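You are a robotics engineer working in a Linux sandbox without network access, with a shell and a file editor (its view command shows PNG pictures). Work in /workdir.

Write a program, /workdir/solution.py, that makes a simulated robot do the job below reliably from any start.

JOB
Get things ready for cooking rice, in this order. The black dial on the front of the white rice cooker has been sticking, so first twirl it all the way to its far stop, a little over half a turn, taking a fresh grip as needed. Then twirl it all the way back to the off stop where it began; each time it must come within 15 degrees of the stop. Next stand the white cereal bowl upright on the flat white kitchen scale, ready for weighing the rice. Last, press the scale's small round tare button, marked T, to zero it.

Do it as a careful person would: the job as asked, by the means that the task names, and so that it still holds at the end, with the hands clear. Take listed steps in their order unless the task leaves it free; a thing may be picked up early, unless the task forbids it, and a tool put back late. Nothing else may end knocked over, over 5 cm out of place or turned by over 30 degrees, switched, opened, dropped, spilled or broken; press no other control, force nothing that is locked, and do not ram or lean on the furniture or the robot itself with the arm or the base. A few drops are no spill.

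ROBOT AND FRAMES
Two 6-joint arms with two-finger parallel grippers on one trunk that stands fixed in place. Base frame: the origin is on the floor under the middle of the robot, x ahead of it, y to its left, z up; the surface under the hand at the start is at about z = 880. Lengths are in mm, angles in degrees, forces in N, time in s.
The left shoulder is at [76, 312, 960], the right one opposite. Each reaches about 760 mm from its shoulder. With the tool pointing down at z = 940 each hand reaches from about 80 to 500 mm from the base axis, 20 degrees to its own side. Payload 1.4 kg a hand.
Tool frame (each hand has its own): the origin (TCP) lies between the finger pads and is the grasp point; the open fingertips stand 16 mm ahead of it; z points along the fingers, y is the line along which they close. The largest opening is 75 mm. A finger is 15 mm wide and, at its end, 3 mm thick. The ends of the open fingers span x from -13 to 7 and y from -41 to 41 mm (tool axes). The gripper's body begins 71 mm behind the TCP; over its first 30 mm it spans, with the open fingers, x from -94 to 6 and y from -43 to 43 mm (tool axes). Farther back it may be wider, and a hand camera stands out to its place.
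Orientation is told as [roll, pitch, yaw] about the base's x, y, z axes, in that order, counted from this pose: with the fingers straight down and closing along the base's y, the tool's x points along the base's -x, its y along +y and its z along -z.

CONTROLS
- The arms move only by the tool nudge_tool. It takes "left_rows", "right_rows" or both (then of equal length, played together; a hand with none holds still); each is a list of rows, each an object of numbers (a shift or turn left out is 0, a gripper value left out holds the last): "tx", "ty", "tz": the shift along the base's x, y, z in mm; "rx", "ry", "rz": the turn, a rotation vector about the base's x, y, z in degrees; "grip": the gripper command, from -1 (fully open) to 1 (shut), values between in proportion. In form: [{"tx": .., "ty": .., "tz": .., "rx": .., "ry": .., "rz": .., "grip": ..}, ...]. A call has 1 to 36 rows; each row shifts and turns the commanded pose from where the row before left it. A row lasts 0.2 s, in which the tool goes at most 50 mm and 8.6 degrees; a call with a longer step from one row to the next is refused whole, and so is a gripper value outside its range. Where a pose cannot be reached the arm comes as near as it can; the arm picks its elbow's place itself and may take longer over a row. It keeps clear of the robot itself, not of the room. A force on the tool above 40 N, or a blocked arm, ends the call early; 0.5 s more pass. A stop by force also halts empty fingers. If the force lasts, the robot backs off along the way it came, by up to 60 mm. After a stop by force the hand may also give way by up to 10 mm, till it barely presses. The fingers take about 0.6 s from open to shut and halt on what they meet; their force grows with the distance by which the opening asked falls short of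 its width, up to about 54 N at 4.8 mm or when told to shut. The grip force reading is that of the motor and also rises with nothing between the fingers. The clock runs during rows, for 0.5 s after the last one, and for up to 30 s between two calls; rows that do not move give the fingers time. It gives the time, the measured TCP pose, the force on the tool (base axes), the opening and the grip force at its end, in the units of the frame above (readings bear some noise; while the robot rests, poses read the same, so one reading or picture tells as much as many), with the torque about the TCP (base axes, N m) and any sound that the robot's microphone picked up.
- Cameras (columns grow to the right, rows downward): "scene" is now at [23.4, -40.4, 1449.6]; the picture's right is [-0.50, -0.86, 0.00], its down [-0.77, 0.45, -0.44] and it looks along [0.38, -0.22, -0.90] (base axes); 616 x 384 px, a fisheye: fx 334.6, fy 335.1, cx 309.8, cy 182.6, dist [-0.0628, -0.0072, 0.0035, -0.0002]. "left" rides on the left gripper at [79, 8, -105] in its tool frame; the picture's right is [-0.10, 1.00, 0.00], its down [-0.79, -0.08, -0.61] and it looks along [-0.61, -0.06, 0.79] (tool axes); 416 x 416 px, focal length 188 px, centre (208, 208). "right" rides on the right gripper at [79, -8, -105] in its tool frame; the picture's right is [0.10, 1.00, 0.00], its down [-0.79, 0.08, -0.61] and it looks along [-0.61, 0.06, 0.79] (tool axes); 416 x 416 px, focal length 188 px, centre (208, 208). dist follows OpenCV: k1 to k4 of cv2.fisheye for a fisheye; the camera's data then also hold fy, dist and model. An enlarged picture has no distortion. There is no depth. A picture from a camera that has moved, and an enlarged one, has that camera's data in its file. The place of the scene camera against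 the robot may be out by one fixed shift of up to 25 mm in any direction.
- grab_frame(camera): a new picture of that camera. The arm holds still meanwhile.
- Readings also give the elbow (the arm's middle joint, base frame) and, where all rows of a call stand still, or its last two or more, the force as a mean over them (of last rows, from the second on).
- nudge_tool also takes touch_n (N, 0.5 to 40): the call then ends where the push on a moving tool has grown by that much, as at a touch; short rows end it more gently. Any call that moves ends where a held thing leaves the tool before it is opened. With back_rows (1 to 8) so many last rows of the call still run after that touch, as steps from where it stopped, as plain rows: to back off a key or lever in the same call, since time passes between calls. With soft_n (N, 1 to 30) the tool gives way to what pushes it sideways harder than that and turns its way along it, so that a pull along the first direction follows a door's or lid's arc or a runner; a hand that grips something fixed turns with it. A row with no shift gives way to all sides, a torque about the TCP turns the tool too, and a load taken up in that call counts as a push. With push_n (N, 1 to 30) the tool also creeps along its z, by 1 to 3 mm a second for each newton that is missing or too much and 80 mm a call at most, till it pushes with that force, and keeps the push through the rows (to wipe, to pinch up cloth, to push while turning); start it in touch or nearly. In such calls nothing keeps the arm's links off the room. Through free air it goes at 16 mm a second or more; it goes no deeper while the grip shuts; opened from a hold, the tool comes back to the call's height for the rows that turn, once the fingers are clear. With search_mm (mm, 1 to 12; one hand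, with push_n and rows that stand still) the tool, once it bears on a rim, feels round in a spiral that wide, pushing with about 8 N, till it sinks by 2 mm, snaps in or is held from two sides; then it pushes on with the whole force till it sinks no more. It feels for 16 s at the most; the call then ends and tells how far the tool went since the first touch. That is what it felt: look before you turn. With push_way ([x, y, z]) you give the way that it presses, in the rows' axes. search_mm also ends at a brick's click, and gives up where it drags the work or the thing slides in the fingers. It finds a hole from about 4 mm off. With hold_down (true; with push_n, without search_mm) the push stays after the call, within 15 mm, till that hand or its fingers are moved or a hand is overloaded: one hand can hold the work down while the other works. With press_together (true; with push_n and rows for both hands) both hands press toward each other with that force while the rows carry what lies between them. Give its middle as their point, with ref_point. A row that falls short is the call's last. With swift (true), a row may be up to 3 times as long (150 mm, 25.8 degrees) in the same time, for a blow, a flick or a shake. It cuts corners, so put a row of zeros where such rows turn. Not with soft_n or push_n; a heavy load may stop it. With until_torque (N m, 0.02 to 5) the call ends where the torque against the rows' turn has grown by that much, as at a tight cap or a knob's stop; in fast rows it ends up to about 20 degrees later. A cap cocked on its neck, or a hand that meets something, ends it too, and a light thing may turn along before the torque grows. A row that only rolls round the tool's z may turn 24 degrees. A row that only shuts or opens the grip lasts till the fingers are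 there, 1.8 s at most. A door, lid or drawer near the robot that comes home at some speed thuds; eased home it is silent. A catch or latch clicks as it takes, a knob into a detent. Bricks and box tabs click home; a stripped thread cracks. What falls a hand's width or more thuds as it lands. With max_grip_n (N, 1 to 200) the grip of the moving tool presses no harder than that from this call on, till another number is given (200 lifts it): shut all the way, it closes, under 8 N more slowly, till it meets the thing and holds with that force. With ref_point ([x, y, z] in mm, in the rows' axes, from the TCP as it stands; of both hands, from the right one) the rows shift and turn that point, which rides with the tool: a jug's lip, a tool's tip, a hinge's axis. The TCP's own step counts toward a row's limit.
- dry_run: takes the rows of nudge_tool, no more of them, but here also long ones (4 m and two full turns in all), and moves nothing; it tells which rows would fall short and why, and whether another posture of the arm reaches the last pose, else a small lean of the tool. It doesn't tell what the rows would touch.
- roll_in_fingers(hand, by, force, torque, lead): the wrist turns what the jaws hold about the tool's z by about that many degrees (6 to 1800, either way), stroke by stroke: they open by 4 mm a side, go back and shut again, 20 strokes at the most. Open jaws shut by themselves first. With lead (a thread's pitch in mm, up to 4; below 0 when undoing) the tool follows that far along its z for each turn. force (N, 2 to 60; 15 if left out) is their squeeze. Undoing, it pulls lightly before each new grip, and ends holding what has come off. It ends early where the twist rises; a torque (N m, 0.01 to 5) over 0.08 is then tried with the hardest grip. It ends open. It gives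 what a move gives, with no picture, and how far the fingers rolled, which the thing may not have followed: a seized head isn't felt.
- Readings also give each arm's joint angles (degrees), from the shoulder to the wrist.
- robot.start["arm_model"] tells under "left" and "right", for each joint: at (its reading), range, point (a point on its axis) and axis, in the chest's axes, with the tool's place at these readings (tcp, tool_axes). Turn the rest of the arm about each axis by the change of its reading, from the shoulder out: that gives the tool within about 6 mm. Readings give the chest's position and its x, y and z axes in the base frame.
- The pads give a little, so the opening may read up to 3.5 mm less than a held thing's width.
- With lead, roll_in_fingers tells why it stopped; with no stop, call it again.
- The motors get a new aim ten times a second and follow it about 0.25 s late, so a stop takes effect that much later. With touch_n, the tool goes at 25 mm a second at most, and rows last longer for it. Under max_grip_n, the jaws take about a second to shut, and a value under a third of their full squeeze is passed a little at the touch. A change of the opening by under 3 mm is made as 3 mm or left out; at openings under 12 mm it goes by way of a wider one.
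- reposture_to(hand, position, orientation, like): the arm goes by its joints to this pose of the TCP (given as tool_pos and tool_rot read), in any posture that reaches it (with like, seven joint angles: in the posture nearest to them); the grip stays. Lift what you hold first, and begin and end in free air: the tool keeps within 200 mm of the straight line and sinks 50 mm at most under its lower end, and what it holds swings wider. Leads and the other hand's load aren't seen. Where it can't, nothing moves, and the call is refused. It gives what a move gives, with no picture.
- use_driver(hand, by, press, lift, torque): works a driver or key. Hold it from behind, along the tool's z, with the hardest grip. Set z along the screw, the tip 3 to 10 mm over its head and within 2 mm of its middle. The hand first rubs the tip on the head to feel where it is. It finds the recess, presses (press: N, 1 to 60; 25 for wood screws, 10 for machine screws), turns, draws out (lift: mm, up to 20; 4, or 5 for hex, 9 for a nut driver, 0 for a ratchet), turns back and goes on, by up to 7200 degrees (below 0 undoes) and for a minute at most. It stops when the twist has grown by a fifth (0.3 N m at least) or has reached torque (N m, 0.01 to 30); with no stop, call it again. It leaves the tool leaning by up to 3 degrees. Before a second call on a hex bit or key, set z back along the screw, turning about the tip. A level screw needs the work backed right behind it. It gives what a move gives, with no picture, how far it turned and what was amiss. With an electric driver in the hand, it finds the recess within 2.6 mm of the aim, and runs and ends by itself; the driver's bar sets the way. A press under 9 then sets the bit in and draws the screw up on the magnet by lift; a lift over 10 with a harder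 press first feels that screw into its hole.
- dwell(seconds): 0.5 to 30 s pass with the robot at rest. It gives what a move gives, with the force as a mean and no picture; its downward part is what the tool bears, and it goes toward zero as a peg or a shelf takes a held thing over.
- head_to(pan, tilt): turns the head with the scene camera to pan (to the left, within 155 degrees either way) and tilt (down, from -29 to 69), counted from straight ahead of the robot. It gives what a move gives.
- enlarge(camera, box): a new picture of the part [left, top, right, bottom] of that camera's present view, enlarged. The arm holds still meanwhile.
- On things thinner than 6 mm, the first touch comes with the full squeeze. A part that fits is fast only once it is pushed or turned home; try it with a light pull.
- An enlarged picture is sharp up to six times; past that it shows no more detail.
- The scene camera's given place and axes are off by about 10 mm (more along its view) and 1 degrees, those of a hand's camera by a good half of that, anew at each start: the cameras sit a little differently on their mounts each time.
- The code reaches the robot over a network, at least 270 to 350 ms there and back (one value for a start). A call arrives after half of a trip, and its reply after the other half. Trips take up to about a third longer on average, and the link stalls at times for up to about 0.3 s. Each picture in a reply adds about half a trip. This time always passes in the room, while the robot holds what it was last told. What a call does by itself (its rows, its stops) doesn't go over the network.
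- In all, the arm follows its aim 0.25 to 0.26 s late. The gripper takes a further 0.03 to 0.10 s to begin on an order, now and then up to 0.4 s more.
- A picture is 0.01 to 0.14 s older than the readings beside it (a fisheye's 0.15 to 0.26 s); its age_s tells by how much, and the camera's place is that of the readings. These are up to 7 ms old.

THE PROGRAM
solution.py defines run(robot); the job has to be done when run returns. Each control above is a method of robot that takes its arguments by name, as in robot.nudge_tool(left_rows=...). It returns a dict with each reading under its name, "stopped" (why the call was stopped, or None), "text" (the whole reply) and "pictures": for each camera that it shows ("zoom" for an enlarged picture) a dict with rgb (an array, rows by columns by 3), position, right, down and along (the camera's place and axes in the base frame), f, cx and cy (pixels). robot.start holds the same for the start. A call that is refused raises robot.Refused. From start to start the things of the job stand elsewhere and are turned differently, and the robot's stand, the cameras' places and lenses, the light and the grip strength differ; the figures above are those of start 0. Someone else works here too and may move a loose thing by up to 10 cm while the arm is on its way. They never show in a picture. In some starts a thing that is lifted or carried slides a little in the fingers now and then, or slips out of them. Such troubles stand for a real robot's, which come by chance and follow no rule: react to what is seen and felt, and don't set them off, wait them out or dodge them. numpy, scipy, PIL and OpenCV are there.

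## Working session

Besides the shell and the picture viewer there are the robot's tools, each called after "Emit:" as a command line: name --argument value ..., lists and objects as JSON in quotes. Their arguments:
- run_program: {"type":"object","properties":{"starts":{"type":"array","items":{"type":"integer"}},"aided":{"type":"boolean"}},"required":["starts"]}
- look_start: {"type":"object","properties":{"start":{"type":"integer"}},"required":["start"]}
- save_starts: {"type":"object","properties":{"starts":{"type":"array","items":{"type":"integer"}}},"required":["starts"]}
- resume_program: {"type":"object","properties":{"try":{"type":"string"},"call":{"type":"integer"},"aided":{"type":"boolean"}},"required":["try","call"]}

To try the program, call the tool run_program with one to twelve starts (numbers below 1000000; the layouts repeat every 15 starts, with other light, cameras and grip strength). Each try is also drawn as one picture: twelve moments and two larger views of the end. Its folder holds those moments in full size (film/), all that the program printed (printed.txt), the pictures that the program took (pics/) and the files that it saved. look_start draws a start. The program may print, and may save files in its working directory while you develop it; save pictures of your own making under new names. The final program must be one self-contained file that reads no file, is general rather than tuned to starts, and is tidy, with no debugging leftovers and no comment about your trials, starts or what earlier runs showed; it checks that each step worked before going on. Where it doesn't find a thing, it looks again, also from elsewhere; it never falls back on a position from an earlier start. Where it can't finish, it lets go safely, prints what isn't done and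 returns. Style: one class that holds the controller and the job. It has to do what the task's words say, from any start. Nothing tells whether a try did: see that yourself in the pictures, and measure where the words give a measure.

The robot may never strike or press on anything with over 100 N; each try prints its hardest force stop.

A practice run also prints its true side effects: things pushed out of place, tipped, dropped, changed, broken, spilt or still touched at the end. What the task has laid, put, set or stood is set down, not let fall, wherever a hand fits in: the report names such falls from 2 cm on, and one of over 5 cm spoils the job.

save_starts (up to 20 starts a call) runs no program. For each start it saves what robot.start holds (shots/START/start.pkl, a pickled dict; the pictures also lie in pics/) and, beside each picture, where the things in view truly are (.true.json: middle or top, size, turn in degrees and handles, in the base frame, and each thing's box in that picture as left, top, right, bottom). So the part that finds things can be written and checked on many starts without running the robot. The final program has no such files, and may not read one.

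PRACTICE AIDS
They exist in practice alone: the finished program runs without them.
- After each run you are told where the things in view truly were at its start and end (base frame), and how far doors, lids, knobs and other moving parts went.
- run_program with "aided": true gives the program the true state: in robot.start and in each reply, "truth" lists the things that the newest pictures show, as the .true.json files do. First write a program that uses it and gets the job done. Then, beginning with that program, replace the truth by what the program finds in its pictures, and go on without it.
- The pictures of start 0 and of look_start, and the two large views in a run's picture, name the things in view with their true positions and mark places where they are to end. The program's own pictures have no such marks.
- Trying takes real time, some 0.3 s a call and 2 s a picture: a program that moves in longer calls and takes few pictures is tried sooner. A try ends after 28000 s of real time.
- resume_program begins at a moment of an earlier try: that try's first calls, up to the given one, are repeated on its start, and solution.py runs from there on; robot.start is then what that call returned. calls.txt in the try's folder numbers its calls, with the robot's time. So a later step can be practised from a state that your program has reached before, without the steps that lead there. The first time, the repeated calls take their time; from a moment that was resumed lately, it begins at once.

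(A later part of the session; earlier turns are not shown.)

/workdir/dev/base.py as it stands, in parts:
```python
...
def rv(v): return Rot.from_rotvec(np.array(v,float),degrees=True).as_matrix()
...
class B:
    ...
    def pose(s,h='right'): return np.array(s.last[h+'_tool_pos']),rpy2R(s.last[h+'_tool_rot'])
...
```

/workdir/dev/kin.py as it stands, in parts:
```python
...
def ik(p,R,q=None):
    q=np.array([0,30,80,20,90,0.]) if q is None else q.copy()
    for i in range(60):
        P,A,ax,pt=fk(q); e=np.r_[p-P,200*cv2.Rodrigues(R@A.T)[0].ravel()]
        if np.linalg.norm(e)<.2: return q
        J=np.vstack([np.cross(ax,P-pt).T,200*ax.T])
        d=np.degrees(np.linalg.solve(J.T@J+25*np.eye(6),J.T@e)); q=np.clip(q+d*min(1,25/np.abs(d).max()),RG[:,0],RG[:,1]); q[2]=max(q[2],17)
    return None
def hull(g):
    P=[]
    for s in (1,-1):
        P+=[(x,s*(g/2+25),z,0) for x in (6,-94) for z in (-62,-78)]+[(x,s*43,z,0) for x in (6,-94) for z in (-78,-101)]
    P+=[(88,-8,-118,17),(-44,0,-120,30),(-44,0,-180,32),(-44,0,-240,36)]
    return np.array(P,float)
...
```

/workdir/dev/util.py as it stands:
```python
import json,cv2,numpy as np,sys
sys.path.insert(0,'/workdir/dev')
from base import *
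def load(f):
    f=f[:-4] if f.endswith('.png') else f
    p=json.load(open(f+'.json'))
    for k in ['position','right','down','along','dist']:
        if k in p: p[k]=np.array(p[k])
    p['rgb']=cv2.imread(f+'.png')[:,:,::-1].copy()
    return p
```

```bash
cd /workdir; cat dev/kin.py dev/t2.py dev/t4.py dev/p1.py dev/mont.py
```

```text
import sys; sys.path.insert(0,'/workdir/dev')
from base import *
S=pickle.load(open('/workdir/shots/0/start.pkl','rb'))
M=S['arm_model']['right']; I=[0,1,3,4,5,6]
AX=np.array(M['axis'])[I]; AX/=np.linalg.norm(AX,axis=1)[:,None]; PT=np.array(M['point'])[I]+[0,0,960]; Q0=np.array(M['at'])[I]; RG=np.array(M['range'])[I]
T0=np.array(M['tcp'])+[0,0,960]; A0=np.array(M['tool_axes']).T
def fk(q):
    R=np.eye(3); t=np.zeros(3); ax=[];pt=[]
    for a,p,d in zip(AX,PT,q-Q0):
        ax.append(R@a); pt.append(R@p+t)
        r=cv2.Rodrigues(a*np.radians(d))[0]
        t=R@(p-r@p)+t; R=R@r
    return R@T0+t,R@A0,np.array(ax),np.array(pt)
def ik(p,R,q=None):
    q=np.array([0,30,80,20,90,0.]) if q is None else q.copy()
    for i in range(60):
        P,A,ax,pt=fk(q); e=np.r_[p-P,200*cv2.Rodrigues(R@A.T)[0].ravel()]
        if np.linalg.norm(e)<.2: return q
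        J=np.vstack([np.cross(ax,P-pt).T,200*ax.T])
        d=np.degrees(np.linalg.solve(J.T@J+25*np.eye(6),J.T@e)); q=np.clip(q+d*min(1,25/np.abs(d).max()),RG[:,0],RG[:,1]); q[2]=max(q[2],17)
    return None
def hull(g):
    P=[]
    for s in (1,-1):
        P+=[(x,s*(g/2+25),z,0) for x in (6,-94) for z in (-62,-78)]+[(x,s*43,z,0) for x in (6,-94) for z in (-78,-101)]
    P+=[(88,-8,-118,17),(-44,0,-120,30),(-44,0,-180,32),(-44,0,-240,36)]
    return np.array(P,float)
if __name__=='__main__':
    Rf=rpy2R([0,-90,0])
    for D in ([755,-250,932],[805,-250,932],[805,-300,932]):
        D=np.array(D,float); print('dial',D)
        for sg in (1,-1):
          for al in (0,10,15,20,25,30):
            for be in (0,8,12,16):
                out=[]
                for ph in range(0,116,5):
                    R=rv([sg*ph,0,0])@rv([0,0,-sg*be])@rv([0,al,0])@Rf
                    p=D-[2,0,0]-16*R[:,2]
                    H=hull(44); c=((H[:,:3]@R.T+p)[:,2]-H[:,3]-880).min()
                    if c<13: continue
                    q=ik(p,R,np.array([0,40,70,0,90,sg*ph*1.]))
                    if q is not None and q[2]>40: out.append((ph,int(c),int(q[2])))
                if len(out)>6: print(sg,al,be,out[0],out[len(out)//2],out[-1],len(out))
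import sys,glob,time; sys.path.insert(0,'/workdir/dev')
from util import *
exec(open('dev/vis.py').read())
def outline(g):
    segs=[]
    for s in (1,-1):
        O=np.array([(6,s*(g/2+7.5),-12),(6,s*(g/2+2),15),(6,s*(g/2+1.6),16),(6,s*(g/2+.2),16),(5,s*g/2,16),(-6,s*g/2,16),(-30,s*g/2,-11)])
        for a,b,n in ((0,1,14),(2,3,4),(4,5,6),(5,6,14)):
            t=np.linspace(0,1,n)[:,None]; segs.append((O[a]+t*(O[b]-O[a]),np.tile(unit(O[b]-O[a]),(n,1))))
    return np.vstack([s[0] for s in segs]),np.vstack([s[1] for s in segs])
def fit_tips(p,P,R,g):
    X,T=outline(g); X=X@R.T+P; T=T@R.T
    t=unit(proj(p,X+T)-proj(p,X)); N=np.c_[-t[:,1],t[:,0]]
    img=np.log(grey(p,1.0)+10); A=np.stack([p['right'],p['down'],p['along']]); best=np.zeros(3)
    for span,step,w in (((9,9,12),(.6,.6,2),2.5),((1,1,3),(.1,.1,.25),1.5)):
        G=best+np.stack(np.meshgrid(*[np.arange(-a,a+1e-6,b) for a,b in zip(span,step)]),-1).reshape(-1,3)@A
        uv=proj(p,X+G[:,None]); s=np.tanh(np.abs(np.nan_to_num(sample(img,uv+w*N)-sample(img,uv-w*N)))/.4).mean(1); best=G[s.argmax()]
    return best,s.max(),proj(p,X+best)
ims=[]
for f in sorted(glob.glob('runs/009*/tips.pkl')):
    for l in pickle.load(open(f,'rb'))[:2]:
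        p=l['pic']; P,R=l['pose']; g=l['gap']; t=time.time()
        d,s,uv=fit_tips(p,P,R,g)
        print(f,g,(R.T@d).round(1),(np.stack([p['right'],p['down'],p['along']])@d).round(1),round(s,2),round(time.time()-t,2))
        im=(255*(p['rgb'][:,:,::-1]/255.)**.55).astype('uint8').copy()
        for u in uv: im[int(u[1]),min(415,int(u[0]))]=(0,0,255)
        ims.append(im[60:260])
cv2.imwrite('/tmp/a.png',np.vstack([np.hstack(ims[i:i+4]) for i in (0,4,8)]))
import sys; sys.path.insert(0,'/workdir/dev')
from kin import *
def grip(c,psi,gam,side):
    d=np.array([60,-300,0])-[c[0],c[1],0]; u=rv([0,0,psi])@(d/np.linalg.norm(d)); Z=np.array([0,0,1.])
    s,k=np.sin(np.radians(19)),np.cos(np.radians(19))
    w=-u*s-Z*k; y=side*(u*k-Z*s); R=np.stack([np.cross(y,w),y,w],1)@rv([0,-gam,0])
    return np.array(c)+u*69-Z*10,R
for side in (1,-1):
  for psi in (0,20,40,60,90):
    for gam in (10,20,30,40):
        out=[]
        for c in ([598,90,975],[598,90,1010],[548,90,975],[557,-227,1020],[420,-95,948],[394,-200,948],[650,-200,1000]):
            p,R=grip(c,-side*psi,gam,side); q=ik(p,R,np.array([20,30,80,30,90,0.]))
            out.append('   --   ' if q is None else '%3d %3d %3d %4d'%tuple(q[2:]))
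        if '--' not in out[0]: print(side,psi,gam,' | '.join(out), 'low',int(((hull(40)[:,:3]@R.T)[:,2]-hull(40)[:,3]).min()))
print()
for c in ([444,35,901],[494,35,901],[494,-15,901],[494,35,960]):
    for t in (20,25,30,35):
        yaw=np.degrees(np.arctan2(c[1]+300,c[0]-60)); R=rv([0,0,yaw])@rpy2R([0,-t,0]); q=ik(np.array(c)-R@[6,0,16],R); print(c,t,None if q is None else q.round())
def run(robot):
    b=B(robot); K=Kin(robot.start)
    robot.head_to(pan=-5,tilt=48)
    p=b.grab('scene'); b.zoom('scene',p,[530,90,898],66); b.zoom('scene',p,[548,-93,930],55)
    b.go([440,-260,1000],rpy2R([0,-40,35]),step=20,ang=4)
    b.go([440,-215,920],rpy2R([0,-38,35]),step=15,ang=4); b.show()
    p=b.grab('right'); b.zoom('right',p,[548,-93,914],70)
    b.go([400,-260,920],rpy2R([0,-38,5]),step=15,ang=4); b.show()
    p=b.grab('right'); b.zoom('right',p,[548,-93,914],90)
import cv2,numpy as np,sys
out=sys.argv[1]; cols=int(sys.argv[2]); S=int(sys.argv[3]); gam=float(sys.argv[4]); fs=sys.argv[5:]
ims=[]
for f in fs:
    a=cv2.imread(f); s=S/max(a.shape[:2]); a=cv2.resize(a,None,fx=s,fy=s,interpolation=cv2.INTER_CUBIC if s>1 else cv2.INTER_AREA)
    a=(255*(a/255.)**gam).astype('uint8'); c=np.zeros((S,S,3),'uint8'); c[:a.shape[0],:a.shape[1]]=a[:S,:S]
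    cv2.putText(c,'/'.join(f.replace('/pics','').split('/')[-2:])[:-4],(4,14),0,0.45,(0,255,255),1); ims.append(c)
while len(ims)%cols: ims.append(ims[0]*0)
cv2.imwrite(out,np.vstack([np.hstack(ims[i:i+cols]) for i in range(0,len(ims),cols)]))
```

View /workdir/start0/pics/000_scene.png

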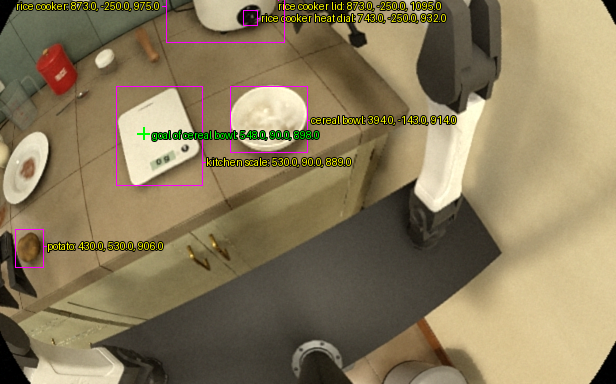

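```bash
cd /workdir; python3 - <<'E'
import json,glob,pickle
for s in range(15):
    T={}
    for f in glob.glob(f'shots/{s}/**/*.true.json',recursive=True):
        j=json.load(open(f))
        for t in (j if isinstance(j,list) else j.get('things',j)): T[t['name']]=t
    S=pickle.load(open(f'shots/{s}/start.pkl','rb'))
    print(s,S['right_tool_pos'],S['left_tool_pos'],{k:(v.get('centre'),v.get('turn')) for k,v in T.items() if 'lid' not in k})
print(json.dumps(T)[:1500])
E
ls runs; ls runs/010_start3/pics runs/009*/pics
```

```text
0 [492.8, -302.9, 1035.4] [241.2, 463.3, 1034.6] {'rice cooker heat dial': ([743.0, -250.0, 932.0], None), 'cereal bowl': ([394.0, -143.0, 914.0], None), 'kitchen scale pan': (None, None), 'kitchen scale tare button': ([444.0, 35.0, 899.0], None), 'potato': ([430.0, 530.0, 906.0], None), 'peeled garlic clove': ([430.0, 649.0, 885.0], None), 'tomato': ([429.0, 749.0, 906.0], None), 'rice cooker': ([873.0, -250.0, 975.0], None), 'kitchen scale': ([530.0, 90.0, 889.0], None)}
1 [498.2, -301.8, 1035.4] [305.3, 300.1, 1029.7] {'rice cooker heat dial': ([743.0, -250.0, 932.0], None), 'cereal bowl': ([524.0, -192.0, 914.0], None), 'kitchen scale pan': (None, None), 'kitchen scale tare button': ([444.0, 35.0, 899.0], None), 'potato': ([430.0, 530.0, 906.0], None), 'kitchen scale': ([530.0, 90.0, 889.0], None), 'rice cooker': ([873.0, -250.0, 975.0], None)}
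2 [495.1, -299.3, 1033.6] [236.6, 462.5, 1034.6] {'rice cooker heat dial': ([743.0, -250.0, 932.0], None), 'cereal bowl': ([510.0, -214.0, 914.0], None), 'kitchen scale pan': (None, None), 'kitchen scale tare button': ([444.0, 35.0, 899.0], None), 'potato': ([430.0, 530.0, 906.0], None), 'peeled garlic clove': ([430.0, 649.0, 885.0], None), 'tomato': ([429.0, 749.0, 906.0], None), 'rice cooker': ([873.0, -250.0, 975.0], None), 'kitchen scale': ([530.0, 90.0, 889.0], None)}
3 [497.3, -296.9, 1036.6] [306.6, 300.1, 1032.6] {'rice cooker heat dial': ([743.0, -250.0, 932.0], None), 'cereal bowl': ([548.0, -93.0, 914.0], None), 'kitchen scale pan': (None, None), 'kitchen scale tare button': ([444.0, 35.0, 899.0], None), 'potato': ([430.0, 530.0, 906.0], None), 'kitchen scale': ([530.0, 90.0, 889.0], None), 'rice cooker': ([873.0, -250.0, 975.0], None), 'peeled garlic clove': ([430.0, 649.0, 885.0], None)}
4 [496.0, -299.5, 1034.9] [236.7, 462.4, 1034.3] {'rice cooker heat dial': ([743.0, -250.0, 932.0], None), 'cereal bowl': ([551.0, -143.0, 914.0], None), 'kitchen scale pan': (None, None), 'kitchen scale tare button': ([444.0, 35.0, 899.0], None), 'potato': ([430.0, 530.0, 906.0], None), 'peeled garlic clove': ([430.0, 649.0, 885.0], None), 'tomato': ([430.0, 851.0, 906.0], None), 'rice cooker': ([873.0, -250.0, 975.0], None), 'kitchen scale': ([530.0, 90.0, 889.0], None)}
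5 [496.5, -303.3, 1035.8] [236.0, 463.0, 1034.4] {'rice cooker heat dial': ([743.0, -250.0, 932.0], None), 'cereal bowl': ([435.0, -111.0, 914.0], None), 'kitchen scale pan': (None, None), 'kitchen scale tare button': ([444.0, 35.0, 899.0], None), 'potato': ([430.0, 530.0, 906.0], None), 'peeled garlic clove': ([430.0, 649.0, 885.0], None), 'tomato': ([429.0, 749.0, 906.0], None), 'rice cooker': ([873.0, -250.0, 975.0], None), 'kitchen scale': ([530.0, 90.0, 889.0], None)}
6 [304.9, -298.0, 884.2] [304.7, 300.6, 886.5] {'rice cooker heat dial': ([793.0, -250.0, 932.0], None), 'cereal bowl': ([570.0, -168.0, 914.0], None), 'kitchen scale pan': (None, None), 'kitchen scale tare button': ([494.0, 35.0, 899.0], None), 'potato': ([480.0, 530.0, 906.0], None), 'kitchen scale': ([580.0, 90.0, 889.0], None), 'pot cupboard left door': ([378.0, 356.0, 457.0], None)}
7 [306.7, -299.7, 884.2] [305.1, 300.3, 884.2] {'rice cooker heat dial': ([793.0, -250.0, 932.0], None), 'cereal bowl': ([560.0, -153.0, 914.0], None), 'kitchen scale pan': (None, None), 'kitchen scale tare button': ([494.0, 35.0, 899.0], None), 'potato': ([480.0, 530.0, 906.0], None), 'kitchen scale': ([580.0, 90.0, 889.0], None), 'pot cupboard left door': ([378.0, 356.0, 457.0], None)}
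8 [496.5, -299.1, 1035.3] [305.6, 302.6, 1033.4] {'rice cooker heat dial': ([793.0, -300.0, 932.0], None), 'cereal bowl': ([453.0, -285.0, 914.0], None), 'kitchen scale pan': (None, None), 'kitchen scale tare button': ([494.0, -15.0, 899.0], None), 'potato': ([480.0, 480.0, 906.0], None), 'peeled garlic clove': ([480.0, 599.0, 885.0], None), 'kitchen scale': ([580.0, 40.0, 889.0], None), 'rice cooker': ([923.0, -300.0, 975.0], None)}
9 [306.9, -299.4, 884.3] [307.1, 299.9, 885.2] {'rice cooker heat dial': ([793.0, -250.0, 932.0], None), 'cereal bowl': ([479.0, -177.0, 914.0], None), 'kitchen scale pan': (None, None), 'kitchen scale tare button': ([494.0, 35.0, 899.0], None), 'potato': ([480.0, 530.0, 906.0], None), 'kitchen scale': ([580.0, 90.0, 889.0], None), 'pot cupboard left door': ([378.0, 356.0, 457.0], None)}
10 [496.4, -299.1, 1034.9] [238.8, 464.4, 1035.0] {'rice cooker heat dial': ([743.0, -250.0, 932.0], None), 'cereal bowl': ([543.0, -242.0, 914.0], None), 'kitchen scale pan': (None, None), 'kitchen scale tare button': ([444.0, 35.0, 899.0], None), 'potato': ([430.0, 530.0, 906.0], None), 'peeled garlic clove': ([430.0, 649.0, 885.0], None), 'tomato': ([429.0, 749.0, 906.0], None), 'rice cooker': ([873.0, -250.0, 975.0], None), 'kitchen scale': ([530.0, 90.0, 889.0], None)}
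11 [497.2, -299.6, 1035.5] [306.5, 300.3, 1033.0] {'rice cooker heat dial': ([743.0, -250.0, 932.0], None), 'cereal bowl': ([430.0, -256.0, 914.0], None), 'kitchen scale pan': (None, None), 'kitchen scale tare button': ([444.0, 35.0, 899.0], None), 'potato': ([430.0, 530.0, 906.0], None), 'kitchen scale': ([530.0, 90.0, 889.0], None), 'rice cooker': ([873.0, -250.0, 975.0], None), 'peeled garlic clove': ([430.0, 649.0, 885.0], None)}
12 [493.0, -296.7, 1035.1] [236.7, 462.4, 1034.3] {'rice cooker heat dial': ([743.0, -250.0, 932.0], None), 'cereal bowl': ([532.0, -160.0, 914.0], None), 'kitchen scale pan': (None, None), 'kitchen scale tare button': ([444.0, 35.0, 899.0], None), 'potato': ([430.0, 530.0, 906.0], None), 'peeled garlic clove': ([430.0, 649.0, 885.0], None), 'tomato': ([430.0, 851.0, 906.0], None), 'rice cooker': ([873.0, -250.0, 975.0], None), 'kitchen scale': ([530.0, 90.0, 889.0], None)}
13 [496.5, -303.6, 1035.8] [236.9, 463.2, 1034.4] {'rice cooker heat dial': ([743.0, -250.0, 932.0], None), 'cereal bowl': ([557.0, -227.0, 914.0], None), 'kitchen scale pan': (None, None), 'kitchen scale tare button': ([444.0, 35.0, 899.0], None), 'potato': ([430.0, 530.0, 906.0], None), 'tomato': ([429.0, 749.0, 906.0], None), 'rice cooker': ([873.0, -250.0, 975.0], None), 'kitchen scale': ([530.0, 90.0, 889.0], None)}
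14 [497.1, -301.5, 1035.1] [304.7, 300.2, 1031.6] {'rice cooker heat dial': ([743.0, -250.0, 932.0], None), 'cereal bowl': ([542.0, -177.0, 914.0], None), 'kitchen scale pan': (None, None), 'kitchen scale tare button': ([444.0, 35.0, 899.0], None), 'potato': ([430.0, 530.0, 906.0], None), 'kitchen scale': ([530.0, 90.0, 889.0], None), 'rice cooker': ([873.0, -250.0, 975.0], None), 'peeled garlic clove': ([430.0, 649.0, 885.0], None)}
{"rice cooker heat dial": {"name": "rice cooker heat dial", "centre": [743.0, -250.0, 932.0], "handles": [[744.0, -250.0, 932.0]], "moves": "turns", "axis": [-1.0, 0.0, 0.0], "pivot": [753.0, -250.0, 932.0], "now": 210.0, "shut_open": [210.0, 0.0], "box": [0, 317, 19, 334]}, "cereal bowl": {"name": "cereal bowl", "centre": [542.0, -177.0, 914.0], "size": [150.0, 148.0, 68.0], "yaw": 147.0, "tilt": 0, "foot_top_z": [880.0, 948.0], "box": [0, 260, 14, 310]}, "kitchen scale pan": {"name": "kitchen scale pan", "top": [548.0, 90.0, 898.0], "size": [146.0, 140.0], "yaw": -90.0}, "kitchen scale tare button": {"name": "kitchen scale tare button", "centre": [444.0, 35.0, 899.0], "handles": [[444.0, 35.0, 901.0]], "moves": "slides", "axis": [0.0, 0.0, -1.0], "now": -0.0, "shut_open": [0.0, 2.0], "box": [47, 227, 60, 235]}, "potato": {"name": "potato", "centre": [430.0, 530.0, 906.0], "size": [91.0, 66.0, 53.0], "yaw": -90.0, "tilt": 0, "foot_top_z": [880.0, 933.0], "box": [319, 183, 381, 222]}, "kitchen scale": {"name": "kitchen scale", "centre": [530.0, 90.0, 889.0], "size": [170.0, 220.0, 18.0], "yaw": -90.0, "tilt": 0, "foot_top_z": [880.0, 898.0], "box": [33, 213, 160, 279]}, "rice cooker lid": {"name": "rice cooker lid", "centre": [873.0, -250.0, 1095.0], "size": [240.0, 236.0, 63.0], "yaw": -90.0, "tilt": 0, "foot_top_z": [1063.0, 1126.0], "handles":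 [[873.0, -250.0, 1118.0]], "box": [0, 399, 62, 416]}, "rice cooker": {"name": "rice cooker", "centre": [873.0, -250.0, 975.0], "siz
002_start0
003_start0
004_start0
005_start0
006_start0
007_start0
008_start0
008_start11
008_start5
009_start0
009_start1
009_start2
009_start3
009_start8
009_start9
010_start3
runs/009_start0/pics:
000_left.json
000_left.png
000_right.json
000_right.png
000_scene.json
000_scene.png
005_zoom.json
005_zoom.png
007_zoom.json
007_zoom.png
009_zoom.json
009_zoom.png

runs/009_start1/pics:
000_left.json
000_left.png
000_right.json
000_right.png
000_scene.json
000_scene.png
005_zoom.json
005_zoom.png
007_zoom.json
007_zoom.png
009_zoom.json
009_zoom.png

runs/009_start2/pics:
000_left.json
000_left.png
000_right.json
000_right.png
000_scene.json
000_scene.png
005_zoom.json
005_zoom.png
007_zoom.json
007_zoom.png
009_zoom.json
009_zoom.png

runs/009_start3/pics:
000_left.json
000_left.png
000_right.json
000_right.png
000_scene.json
000_scene.png
005_zoom.json
005_zoom.png
007_zoom.json
007_zoom.png
009_zoom.json
009_zoom.png

runs/009_start8/pics:
000_left.json
000_left.png
000_right.json
000_right.png
000_scene.json
000_scene.png
005_zoom.json
005_zoom.png
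007_zoom.json
007_zoom.png
009_zoom.json
009_zoom.png

runs/009_start9/pics:
000_left.json
000_left.png
000_right.json
000_right.png
000_scene.json
000_scene.png
005_zoom.json
005_zoom.png
007_zoom.json
007_zoom.png
010_zoom.json
010_zoom.png

runs/010_start3/pics:
000_left.json
000_left.png
000_right.json
000_right.png
000_scene.json
000_scene.png
002_scene.json
002_scene.png
003_zoom.json
003_zoom.png
004_zoom.json
004_zoom.png
008_right.json
008_right.png
009_zoom.json
009_zoom.png
011_right.json
011_right.png
012_zoom.json
012_zoom.png
```

```bash
cd /workdir; python3 dev/mont.py /tmp/a.png 3 500 0.9 runs/010_start3/pics/{002_scene,003_zoom,004_zoom,008_right,009_zoom,011_right}.png; python3 dev/mont.py /tmp/b.png 3 416 0.7 runs/007_start0/pics/*zoom.png | head; ls runs/007_start0/pics runs/008_start0/pics; nproc
```

```text
runs/007_start0/pics:
000_left.json
000_left.png
000_right.json
000_right.png
000_scene.json
000_scene.png
004_right.json
004_right.png
005_zoom.json
005_zoom.png
007_right.json
007_right.png
008_zoom.json
008_zoom.png
012_right.json
012_right.png
013_scene.json
013_scene.png
014_zoom.json
014_zoom.png
015_zoom.json
015_zoom.png
017_zoom.json
017_zoom.png
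019_zoom.json
019_zoom.png
022_zoom.json
022_zoom.png
024_zoom.json
024_zoom.png
026_zoom.json
026_zoom.png
028_zoom.json
028_zoom.png
031_zoom.json
031_zoom.png
033_zoom.json
033_zoom.png
035_zoom.json
035_zoom.png
037_zoom.json
037_zoom.png
040_zoom.json
040_zoom.png
042_zoom.json
042_zoom.png
044_zoom.json
044_zoom.png
046_zoom.json
046_zoom.png
049_zoom.json
049_zoom.png
051_zoom.json
051_zoom.png
053_zoom.json
053_zoom.png
055_zoom.json
055_zoom.png
058_zoom.json
058_zoom.png
059_zoom.json
059_zoom.png
061_zoom.json
061_zoom.png
062_zoom.json
062_zoom.png
065_zoom.json
065_zoom.png
066_zoom.json
066_zoom.png

runs/008_start0/pics:
000_left.json
000_left.png
000_right.json
000_right.png
000_scene.json
000_scene.png
004_zoom.json
004_zoom.png
006_zoom.json
006_zoom.png
008_zoom.json
008_zoom.png
010_zoom.json
010_zoom.png
013_zoom.json
013_zoom.png
015_zoom.json
015_zoom.png
017_zoom.json
017_zoom.png
019_zoom.json
019_zoom.png
022_zoom.json
022_zoom.png
024_zoom.json
024_zoom.png
026_zoom.json
026_zoom.png
028_zoom.json
028_zoom.png
031_zoom.json
031_zoom.png
033_zoom.json
033_zoom.png
035_zoom.json
035_zoom.png
037_zoom.json
037_zoom.png
040_zoom.json
040_zoom.png
042_zoom.json
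042_zoom.png
044_zoom.json
044_zoom.png
046_zoom.json
046_zoom.png
049_zoom.json
049_zoom.png
051_zoom.json
051_zoom.png
053_zoom.json
053_zoom.png
055_zoom.json
055_zoom.png
058_zoom.json
058_zoom.png
060_zoom.json
060_zoom.png
062_zoom.json
062_zoom.png
2
```

View /tmp/a.png

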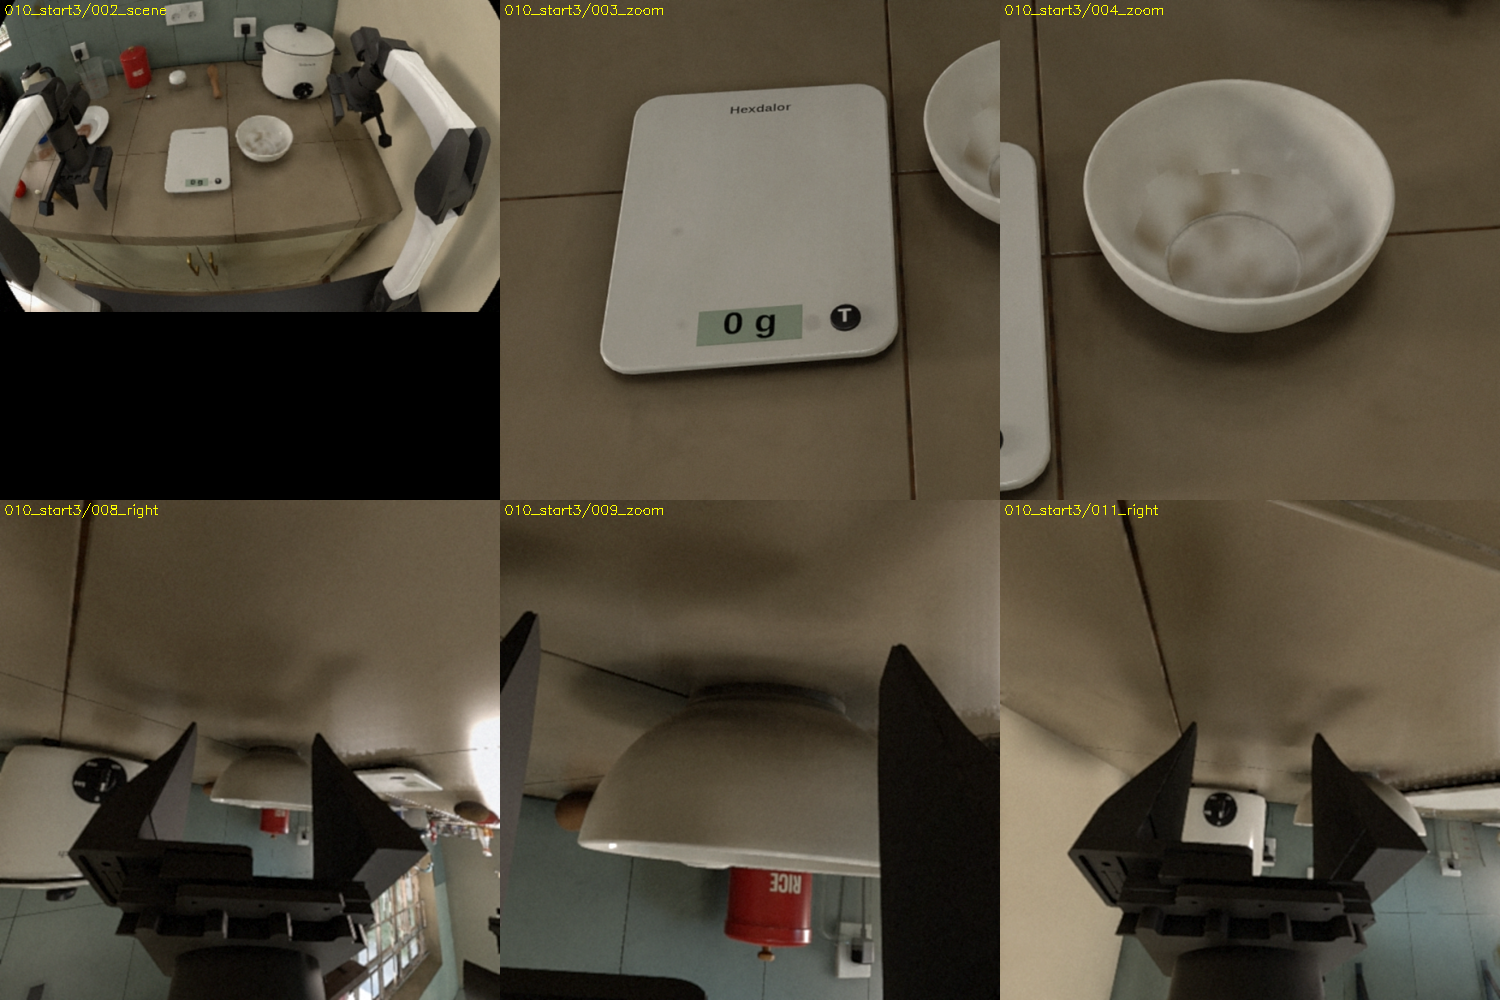

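```bash
cd /workdir; cat > dev/t5.py <<'E'
import sys; sys.path.insert(0,'/workdir/dev')
from kin import *
print(RG, PT[0],PT[1])
def grip(c,psi,gam,side,lean=19):
    d=np.array([60,-300,0])-[c[0],c[1],0]; u=rv([0,0,psi])@(d/np.linalg.norm(d)); Z=np.array([0,0,1.])
    s,k=np.sin(np.radians(lean)),np.cos(np.radians(lean))
    w=-u*s-Z*k; y=side*(u*k-Z*s); R=np.stack([np.cross(y,w),y,w],1)@rv([0,-gam,0])
    return np.array(c)+u*69-Z*10,R
for side in (1,-1):
  for psi in (30,45,60,75,90):
    for gam in (40,48,55,62):
        out=[]
        for c in ([598,90,966],[598,90,990],[548,90,990],[570,-168,990],[420,-95,948],[394,-143,948],[650,-200,990]):
            p,R=grip(c,-side*psi,gam,side); q=ik(p,R,np.array([20,30,80,30,90,0.]))
            out.append('   --   ' if q is None else '%3d %3d %3d %4d'%tuple(q[2:]))
        if '--' not in out[0]: print(side,psi,gam,' | '.join(out), 'low',int(((hull(40)[:,:3]@R.T)[:,2]-hull(40)[:,3]).min()))
print('mirror (left hand)')
for side in (1,-1):
  for psi in (0,20,40,60):
    for gam in (10,20,30,40):
        out=[]
        for c in ([598,-90,990],[598,-40,990],[420,95,990],[470,95,990],[470,145,990],[548,93,990],[394,143,990]):
            p,R=grip(c,-side*psi,gam,side); q=ik(p,R,np.array([20,30,80,30,90,0.]))
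            out.append('   --   ' if q is None else '%3d %3d %3d %4d'%tuple(q[2:]))
        if '--' not in out[0]: print(side,psi,gam,' | '.join(out), 'low',int(((hull(40)[:,:3]@R.T)[:,2]-hull(40)[:,3]).min()))
E
python3 dev/t5.py
```

```text
[[-148.  173.]
 [ -88.  118.]
 [   2.  175.]
 [ -88.   88.]
 [   2.  178.]
 [-118.  118.]] [  60.  -300.   919.1] [  80.  -300.1  960. ]
1 30 40  39  50  64  -58 |  26  59  64  -58 |  58  45  64  -58 |  94  33  64  -58 | 128  22  63  -59 | 136  24  63  -59 |  70  40  64  -58 low 17
1 30 48  51  39  55  -58 |  44  45  55  -58 |  66  36  55  -58 |  99  26  55  -59 | 132  16  54  -60 | 140  19  53  -61 |  77  32  55  -58 low -1
1 30 55  59  30  48  -57 |  54  35  48  -57 |  72  28  48  -57 | 103  20  47  -58 | 135  10  45  -61 | 143  15  44  -63 |  82  25  48  -57 low -18
1 30 62  65  21  41  -55 |  61  26  41  -55 |  78  19  41  -55 | 107  12  40  -57 | 138   4  37  -61 | 145  10  35  -64 |  87  16  41  -56 low -35
1 45 40  41  43  76  -43 |  30  51  76  -43 |  59  38  76  -42 |  95  27  77  -42 | 129  14  78  -40 | 137  16  79  -39 |  71  34  76  -42 low 17
1 45 48  58  28  69  -42 |  52  34  69  -42 |  71  26  69  -42 | 103  16  69  -42 | 135   5  70  -41 | 143   8  71  -41 |  81  22  69  -42 low -1
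1 45 55  68  16  63  -41 |  63  21  63  -41 |  80  15  63  -41 | 109   7  63  -41 | 140  -2  63  -41 | 148   0  63  -41 |  89  12  63  -41 low -18
1 45 62  76   5  57  -39 |  72   9  57  -39 |  87   4  57  -39 | 115  -2  57  -40 | 145 -12  56  -40 | 153  -8  55  -41 |  95   1  57  -39 low -35
1 60 40  25  49  88  -29 |    --    |  51  40  89  -29 |  90  26  90  -27 | 125  13  92  -25 | 134  14  94  -23 |  65  34  89  -28 low 17
1 60 48  53  26  83  -29 |  47  32  83  -29 |  68  23  84  -29 | 100  13  85  -28 | 133   1  87  -26 | 141   4  89  -25 |  78  20  84  -29 low -1
1 60 55  67  12  79  -29 |  62  17  79  -29 |  79  11  79  -29 | 108   2  80  -28 | 140  -8  83  -27 | 148  -5  84  -26 |  88   8  80  -29 low -18
1 60 62  76   0  74  -28 |  73   4  74  -28 |  88  -1  75  -28 | 116  -8  76  -28 | 146 -20  78  -27 | 154 -16  79  -26 |  96  -3  75  -28 low -35
1 75 48  36  35  98  -18 |  20  45  98  -18 |  57  28  98  -17 |  93  16 100  -16 | 127   3 103  -13 | 136   4 105  -11 |  69  24  99  -17 low -1
1 75 55  57  16  95  -19 |  51  22  95  -19 |  71  13  95  -18 | 103   3  97  -17 | 135  -8 101  -15 | 143  -6 103  -13 |  81  10  96  -18 low -18
1 75 62  69   1  92  -20 |  66   6  92  -20 |  82   0  92  -19 | 111  -8  94  -18 | 142 -21  98  -16 | 150 -18 101  -15 |  91  -3  93  -19 low -35
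1 90 55  30  31 110   -9 |    --    |  54  23 110   -8 |  92   9 113   -6 | 126  -3 117   -3 | 135  -2 119   -1 |  67  18 111   -8 low -18
1 90 62  54  10 108  -11 |  48  15 108  -11 |  69   6 109  -11 | 102  -4 112   -9 | 134 -17 116   -6 | 143 -15 119   -4 |  80   2 110  -10 low -35
-1 30 40  39  50 115   58 |  26  59 115   58 |  58  45 115   58 |  94  33 115   58 | 128  22 116   59 | 136  24 116   59 |  70  40 115   58 low 12
-1 30 48  52  39 124   58 |  44  45 124   58 |  66  36 124   58 |  99  26 124   59 | 132  16 125   60 | 140  19 126   61 |  77  32 124   58 low -6
-1 30 55  59  30 131   57 |  54  35 131   57 |  72  28 131   57 | 103  20 132   58 | 135  10 134   61 | 143  15 135   63 |  82  25 131   57 low -23
-1 30 62  65  21 138   55 |  61  26 138   55 |  78  19 138   55 | 107  12 139   57 | 138   4 142   61 | 145  10 144   64 |  87  16 138   56 low -40
-1 45 40  41  43 103   43 |  30  51 103   43 |  59  38 103   42 |  95  27 102   42 | 129  14 101   40 | 137  16 100   39 |  71  34 103   42 low 12
-1 45 48  58  28 110   42 |  52  34 110   42 |  71  26 110   42 | 103  16 110   42 | 135   5 109   41 | 143   8 108   41 |  81  22 110   42 low -6
-1 45 55  68  16 116   41 |  63  21 116   41 |  80  15 116   41 | 109   7 116   41 | 140  -2 116   41 | 148   0 116   41 |  89  12 116   41 low -23
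-1 45 62  76   5 122   39 |  72   9 122   39 |  87   4 122   39 | 115  -2 122   39 | 145 -12 123   40 | 153  -8 124   41 |  95   1 122   39 low -40
-1 60 40  25  49  91   29 |    --    |  52  39  90   29 |  90  26  89   27 | 125  13  87   25 | 134  14  85   23 |  65  34  90   28 low 12
-1 60 48  53  26  96   29 |  47  32  96   29 |  68  23  95   29 | 100  13  94   28 | 133   1  92   26 | 141   4  90   25 |  78  20  95   29 low -6
-1 60 55  67  12 100   29 |  62  17 100   29 |  79  11 100   29 | 108   2  99   28 | 140  -8  96   27 | 148  -5  95   26 |  88   8  99   29 low -23
-1 60 62  76   0 105   28 |  73   4 105   28 |  88  -1 104   28 | 115  -8 103   28 | 146 -19 102   27 | 154 -16 100   26 |  96  -3 104   28 low -40
-1 75 48  36  35  81   18 |  20  45  81   18 |  57  28  81   17 |  93  16  79   16 | 127   3  76   13 | 136   4  74   11 |  69  24  80   17 low -6
-1 75 55  57  16  84   19 |  51  22  84   19 |  71  13  84   18 | 103   3  82   17 | 135  -8  78   15 | 143  -6  76   13 |  81  10  83   18 low -23
-1 75 62  69   1  87   20 |  66   6  87   20 |  82   0  87   19 | 111  -8  85   18 | 142 -21  81   16 | 150 -18  78   15 |  91  -3  86   19 low -40
-1 90 55  30  31  69    9 |    --    |  54  23  69    8 |  92   9  66    6 | 126  -3  62    3 | 135  -2  60    1 |  67  18  68    8 low -23
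-1 90 62  54  10  71   11 |  48  15  71   11 |  69   6  70   11 | 102  -4  67    9 | 134 -17  63    6 | 143 -15  60    4 |  80   2  69   10 low -40
mirror (left hand)
1 0 10  56  66  80  -88 |  45  71  80  -88 |  75  59  80  -88 |  61  64  80  -88 |  39  73  80  -88 |    --    |  67  62  80  -88 low 42
1 0 20  56  67  69  -91 |  44  72  69  -91 |  74  61  69  -92 |  60  66  69  -92 |  37  75  69  -91 |    --    |  66  63  69  -92 low 38
1 0 30  53  70  58  -96 |  40  76  58  -96 |  72  64  58  -96 |  58  69  58  -96 |  33  79  58  -95 |    --    |  64  66  58  -96 low 33
1 0 40  49  75  47 -101 |  33  82  47 -101 |  69  68  47 -102 |  54  74  47 -101 |  22  87  47 -100 |    --    |  61  71  47 -102 low 17
1 20 10  49  67  89  -64 |  34  73  89  -64 |  70  59  89  -64 |  54  65  89  -64 |  23  78  89  -65 |    --    |  61  62  89  -64 low 42
1 20 20  59  59  78  -67 |  49  63  78  -67 |  77  52  79  -67 |  63  57  78  -67 |  43  65  78  -67 |    --    |  69  55  79  -67 low 38
1 20 30  67  52  68  -69 |  58  55  68  -69 |  83  47  68  -69 |  70  51  68  -69 |  54  57  68  -69 |  39  63  68  -69 |  76  49  68  -69 low 33
1 20 40  73  46  56  -71 |  65  49  56  -71 |  87  42  56  -71 |  76  45  56  -71 |  61  50  56  -71 |  50  55  57  -71 |  81  44  56  -71 low 17
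1 40 20  50  60  90  -45 |  35  67  89  -45 |  70  52  90  -44 |  55  58  90  -45 |  24  72  89  -45 |    --    |  62  55  90  -44 low 38
1 40 30  67  45  81  -46 |  57  49  81  -47 |  82  40  81  -46 |  70  44  81  -46 |  53  51  81  -47 |  38  57  81  -47 |  75  42  81  -46 low 33
1 40 40  79  32  72  -47 |  72  35  72  -47 |  93  29  72  -47 |  82  32  72  -47 |  69  36  72  -47 |  59  40  72  -47 |  87  30  72  -47 low 17
1 60 30  54  50  95  -26 |  40  55  95  -27 |  73  43  95  -26 |  58  48  95  -26 |  33  59  95  -27 |    --    |  65  46  95  -26 low 33
1 60 40  73  31  89  -28 |  65  34  89  -28 |  88  26  90  -27 |  77  30  89  -28 |  62  35  89  -28 |  50  40  89  -29 |  82  28  90  -28 low 17
-1 0 10  56  66  99   88 |  45  71  99   88 |  75  60  99   88 |  60  64  99   88 |  39  73  99   88 |    --    |  67  62  99   88 low 42
-1 0 20  56  67 110   91 |  44  72 110   91 |  74  61 110   92 |  60  66 110   92 |  37  75 110   91 |    --    |  66  63 110   92 low 38
-1 0 30  53  70 121   96 |  40  76 121   96 |  72  64 121   96 |  58  69 121   96 |  33  79 121   95 |    --    |  64  66 121   96 low 33
-1 0 40  49  75 132  101 |  33  82 132  101 |  69  68 132  102 |  53  74 132  101 |  22  87 132  100 |    --    |  61  71 132  102 low 12
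-1 20 10  49  67  90   64 |  34  73  90   64 |  70  59  90   64 |  54  65  90   64 |  23  78  90   65 |    --    |  61  62  90   64 low 42
-1 20 20  59  59 101   67 |  48  63 101   67 |  77  52 100   67 |  63  57 101   67 |  43  65 101   67 |    --    |  69  55 100   67 low 38
-1 20 30  67  52 111   69 |  58  55 111   69 |  83  47 111   69 |  70  51 111   69 |  54  57 111   69 |  39  63 111   69 |  76  49 111   69 low 33
-1 20 40  73  46 123   71 |  65  49 123   71 |  87  42 123   71 |  76  45 123   71 |  61  50 123   71 |  50  55 122   71 |  81  44 123   71 low 12
-1 40 20  50  60  89   45 |  35  67  90   45 |  70  52  89   44 |  54  58  89   45 |  24  72  90   45 |    --    |  62  55  89   44 low 38
-1 40 30  67  45  98   46 |  57  49  98   47 |  82  40  98   46 |  70  44  98   46 |  53  51  98   47 |  38  57  98   47 |  75  42  98   46 low 33
-1 40 40  79  32 107   47 |  72  35 107   47 |  93  29 107   47 |  82  32 107   47 |  69  36 107   47 |  59  40 107   47 |  87  30 107   47 low 12
-1 60 30  54  50  84   26 |  40  55  84   27 |  73  43  84   26 |  58  48  84   26 |  33  59  84   27 |    --    |  65  46  84   26 low 33
-1 60 40  74  31  90   28 |  65  34  90   28 |  88  26  89   27 |  77  30  90   28 |  62  35  90   28 |  50  40  90   29 |  82  28  89   28 low 12
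```

```bash
mkdir -p /workdir/dev/src; cd /workdir; cat > dev/src/a_head.py <<'E'
"""Turn the rice cooker's dial to its far stop and back, stand the bowl on the scale, press tare.

The head camera finds the things roughly; the right hand's camera guides the last centimetres.
Lengths are in mm, angles in degrees, forces in N.
"""
import cv2
import numpy as np
from scipy.ndimage import map_coordinates, maximum_filter
from scipy.optimize import least_squares
from scipy.spatial.transform import Rotation

X, Y, UP = np.eye(3)
FINGERS_DOWN = np.diag([-1., 1., -1.])
COUNTER = 880.

# Shapes of the things.
DIAL_HEIGHT, PLATE_RADIUS, BAR_HEIGHT, DIAL_TRAVEL = 52., 35., 28., 210.
BOWL_RADII = np.array([33., 53., 63.5, 70., 75.])
BOWL_LEVELS = np.array([1., 25., 38., 52., 66.])
BOWL_HEIGHT, BOWL_RADIUS, WALL_LEAN = 68., 75., 19.
SCALE_HALF, SCALE_HEIGHT = np.array([110., 85.]), 18.
BUTTON_RADIUS = 9.
# Places on the scale, counted from the top of its button: x to the back, y to the left.
SCALE_MIDDLE, PAN, DISPLAY = np.array([[86., 55., -3.], [104., 55., -3.], [0., 55., -3.]])

# The arm: its six working joints and how far each trails its aim because of friction.
JOINTS = [0, 1, 3, 4, 5, 6]
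TRAIL = np.array([.2, .75, .55, .4, .25, .35])


def unit(v):
    return v / (np.linalg.norm(v, axis=-1, keepdims=True) + 1e-12)


def turn(vector):
    """Rotation matrix of a rotation vector."""
    return cv2.Rodrigues(np.radians(np.asarray(vector, float)))[0]


def turn_between(a, b):
    """Rotation vector that takes orientation a to b."""
    return Rotation.from_matrix(b @ a.T).as_rotvec(degrees=True)


def circle(radius, angles, height=0.):
    a = np.radians(angles)
    return np.stack(np.broadcast_arrays(radius * np.cos(a), radius * np.sin(a), height), -1)


def grid(spans, steps):
    ticks = [np.arange(-round(a / b), round(a / b) + 1) * b for a, b in zip(spans, steps)]
    return np.stack(np.meshgrid(*ticks, indexing='ij'), -1).reshape(-1, len(ticks))


def seek(score, best, axes, stages):
    """Coarse-to-fine grid search along the given axes; returns the best place and its score."""
    for spans, steps in stages:
        places = best + grid(spans, steps) @ axes
        scores = np.concatenate([score(part) for part in np.array_split(places, len(places) // 4000 + 1)])
        best = places[scores.argmax()]
    return best, scores.max()


E
cat > dev/src/b_vis.py <<'E'
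def project(pic, points):
    d = points - pic['position']
    x, y, z = d @ pic['right'], d @ pic['down'], d @ pic['along']
    if pic.get('model') == 'fisheye':
        r = np.hypot(x, y) + 1e-9
        a = np.arctan2(r, z)
        k = a * np.polyval(np.r_[pic['dist'][::-1], 1.], a * a) / r
    else:
        k = 1 / np.maximum(z, 1.)
    return np.stack([pic['cx'] + pic['f'] * k * x, pic['cy'] + pic.get('fy', pic['f']) * k * y], -1)


def shade(pic, points):
    """Log brightness of the picture where it shows these points; NaN outside it."""
    if 'shade' not in pic:
        pic['shade'] = np.log(cv2.GaussianBlur(pic['rgb'].mean(2), (0, 0), .8) + 10)
    uv = project(pic, points) - .5
    return map_coordinates(pic['shade'], [uv[..., 1], uv[..., 0]], order=1, cval=np.nan)


def contrast(pic, light, dark, soft=.4):
    """For each pair of points, from -1 to 1, how clearly the first is the brighter one."""
    return np.nan_to_num(np.tanh((shade(pic, light) - shade(pic, dark)) / soft))


def sight_axes(pic, point):
    """Two axes across the line of sight to a point, and one along it."""
    along = unit(point - pic['position'])
    across = unit(np.cross(pic['down'], along))
    return np.stack([across, np.cross(along, across), along])


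def disc_score(pic, centres, frame, radius, margin):
    """How well a dark disc on a light ground fits at each centre."""
    angles = np.arange(0, 360, 10)
    inner, outer = (centres[:, None] + circle(radius + m, angles) @ frame.T for m in (-margin, margin))
    return contrast(pic, outer, inner, 1.).mean(1)


def bowl_score(pic, feet, margin):
    """How well the outline of the light bowl fits when it stands at each place."""
    feet = feet[:, None]
    view = unit(feet + 50 * UP - pic['position'])
    side = unit(np.cross(view, UP))
    ring = circle(1., np.arange(0, 360, 7.5))
    normal = ring[:, :1] * side + ring[:, 1:2] * np.cross(side, view)
    for _ in range(2):
        level = normal * [1, 1, 0]
        reach = np.linalg.norm(level, axis=-1, keepdims=True) * BOWL_RADII + normal[..., 2:] * BOWL_LEVELS
        k = reach.argmax(-1)[..., None]
        edge = feet + BOWL_RADII[k] * unit(level) + BOWL_LEVELS[k] * UP
        ray = unit(edge - pic['position'])
        normal = unit(normal - ray * (normal * ray).sum(-1, keepdims=True))
    return contrast(pic, edge - margin * normal, edge + margin * normal).mean(1)


def scale_points(poses, points):
    """Points of the scale in the base frame, for each pose (place of the button, yaw)."""
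    frames = Rotation.from_rotvec(poses[:, 3:] * UP, degrees=True).as_matrix()
    return poses[:, None, :3] + points @ frames.transpose(0, 2, 1)


def scale_score(pic, poses, margin):
    """How well the light scale with its dark button and display fits at each pose."""
    t = np.linspace(-.75, .75, 10)[:, None]
    a, b = SCALE_HALF
    edge = SCALE_MIDDLE + np.vstack([a * X + t * b * Y, -a * X + t * b * Y - 8 * UP,
                                     b * Y + t * a * X, -b * Y + t * a * X])
    out = np.repeat([X, -X, Y, -Y], len(t), axis=0)
    round_button = np.arange(0, 360, 30)
    bar = DISPLAY + t * 30 * Y
    light = np.vstack([edge - margin * out, circle(BUTTON_RADIUS + margin, round_button), bar + 18 * X])
    dark = np.vstack([edge + margin * out, circle(BUTTON_RADIUS - min(margin, 3), round_button), bar + 5 * X])
    return contrast(pic, scale_points(poses, light), scale_points(poses, dark)).mean(1)


def dial_frame(inward):
    """Axes of the dial's plate: up, a quarter turn clockwise from there, and into the cooker."""
    quarter = unit(np.cross(inward, UP))
    return np.stack([np.cross(quarter, inward), quarter, inward], 1)


def spot_bowl(pic, level=COUNTER):
    return seek(lambda c: bowl_score(pic, c, 6.), np.array([540., -30., level]), np.eye(3),
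                [((220, 420, 0), (6, 6, 1))])


def spot_dial(pic):
    frame = dial_frame(X)
    return seek(lambda c: disc_score(pic, c, frame, PLATE_RADIUS, 7.), np.array([740., -150., COUNTER + DIAL_HEIGHT]),
                np.eye(3), [((200, 350, 0), (5, 4, 1))])


def spot_scale(pic):
    """Try the darkest small spots on the counter as the scale's button, at every yaw."""
    places = np.array([520., 0., COUNTER + SCALE_HEIGHT + 3]) + grid((225, 375, 0), (2.5, 2.5, 1))
    scores = disc_score(pic, places, np.eye(3), BUTTON_RADIUS + 1, 5.).reshape(181, -1)
    peaks = np.where(scores == maximum_filter(scores, 9), scores, -1).ravel()
    poses = np.array([np.r_[place, yaw] for place in places[peaks.argsort()[-20:]] for yaw in range(-180, 180, 2)])
    scores = scale_score(pic, poses, 7.)
    return poses[scores.argmax()], scores.max()


E
cat > dev/v1.py <<'E'
import sys,glob,time,json,pickle; sys.path.insert(0,'/workdir/dev')
from util import load
exec(open('dev/src/a_head.py').read()+open('dev/src/b_vis.py').read())
def truth(s):
    T={}
    for f in glob.glob(f'shots/{s%15}/**/*.true.json',recursive=True):
        j=json.load(open(f))
        for t in (j if isinstance(j,list) else j.get('things',j)): T[t['name']]=t
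    return T
if __name__=='__main__':
  L=[(s,pickle.load(open(f'shots/{s}/start.pkl','rb'))['pictures']['scene']) for s in range(15)]+[(3,load('runs/010_start3/pics/002_scene.png'))]
  for s,p in L:
    T=truth(s); t=time.time()
    b,sb=spot_bowl(p); d,sd=spot_dial(p); c,sc=spot_scale(p)
    b2,sb2=seek(lambda c:bowl_score(p,c,3.),b,sight_axes(p,b),[((8,8,60),(2,2,6))])
    print(s,'bowl',(b-T['cereal bowl']['centre']).round()[:2],round(sb,2),(b2+[0,0,34]-T['cereal bowl']['centre']).round(),round(sb2,2),'dial',(d-T['rice cooker heat dial']['centre']).round()[:2],round(sd,2),'scale',(c[:3]-T['kitchen scale tare button']['centre']).round()[:2],c[3],round(sc,2),round(time.time()-t,1))
E
python3 dev/v1.py
```

```text
0 bowl [ 14. -25.] 0.9 [  4. -25.   8.] 0.86 dial [ 27. -32.] 0.79 scale [ 11. -30.] -2.0 0.9 0.8
1 bowl [-2.  0.] 0.95 [-9.  1. 10.] 0.89 dial [17. -4.] 0.82 scale [-2. -2.] 0.0 0.92 0.6
2 bowl [12.  4.] 0.93 [-3. 10. 17.] 0.89 dial [27.  4.] 0.85 scale [8. 5.] 0.0 0.91 0.6
3 bowl [28.  3.] 0.8 [-8. 12. 39.] 0.88 dial [52. -4.] 0.83 scale [21.  8.] 2.0 0.77 0.8
4 bowl [19. -1.] 0.91 [-3.  2. 20.] 0.9 dial [37. -8.] 0.82 scale [14.  0.] -2.0 0.92 0.6
5 bowl [21. -3.] 0.86 [ 2. -1. 23.] 0.9 dial [47. -8.] 0.85 scale [14. -2.] 0.0 0.89 0.6
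6 bowl [-12. -12.] 0.93 [-27.  -5.  17.] 0.89 dial [  2. -16.] 0.83 scale [ -9. -10.] -2.0 0.91 0.8
7 bowl [  4. -33.] 0.88 [-24. -22.  29.] 0.87 dial [ 22. -40.] 0.82 scale [ -2. -28.] 0.0 0.9 0.6
8 bowl [33.  3.] 0.83 [ 7. 17. 30.] 0.86 dial [62.  2.] 0.79 scale [28. 12.] 0.0 0.84 0.6
9 bowl [19.  9.] 0.93 [ 7. 11. 13.] 0.88 dial [32.  4.] 0.8 scale [21.  8.] -2.0 0.91 0.7
10 bowl [  3. -10.] 0.93 [-4. -8.  2.] 0.87 dial [  7. -12.] 0.79 scale [  1. -15.] -2.0 0.89 0.6
11 bowl [-10.   4.] 0.78 [-28.  18.  28.] 0.93 dial [12.  4.] 0.83 scale [-6. 15.] 0.0 0.72 0.6
12 bowl [2. 4.] 0.9 [-29.  12.  28.] 0.91 dial [22.  0.] 0.85 scale [-6.  8.] 0.0 0.86 0.6
13 bowl [31. 11.] 0.86 [-2. 19. 34.] 0.89 dial [52.  4.] 0.82 scale [24. 18.] 0.0 0.75 0.7
14 bowl [16. -3.] 0.91 [-9.  7. 24.] 0.89 dial [32. -4.] 0.83 scale [11.  2.] 0.0 0.9 0.6
3 bowl [34.  3.] 0.74 [-4.  9. 38.] 0.89 dial [57. -4.] 0.84 scale [24.  8.] 2.0 0.76 0.6
```

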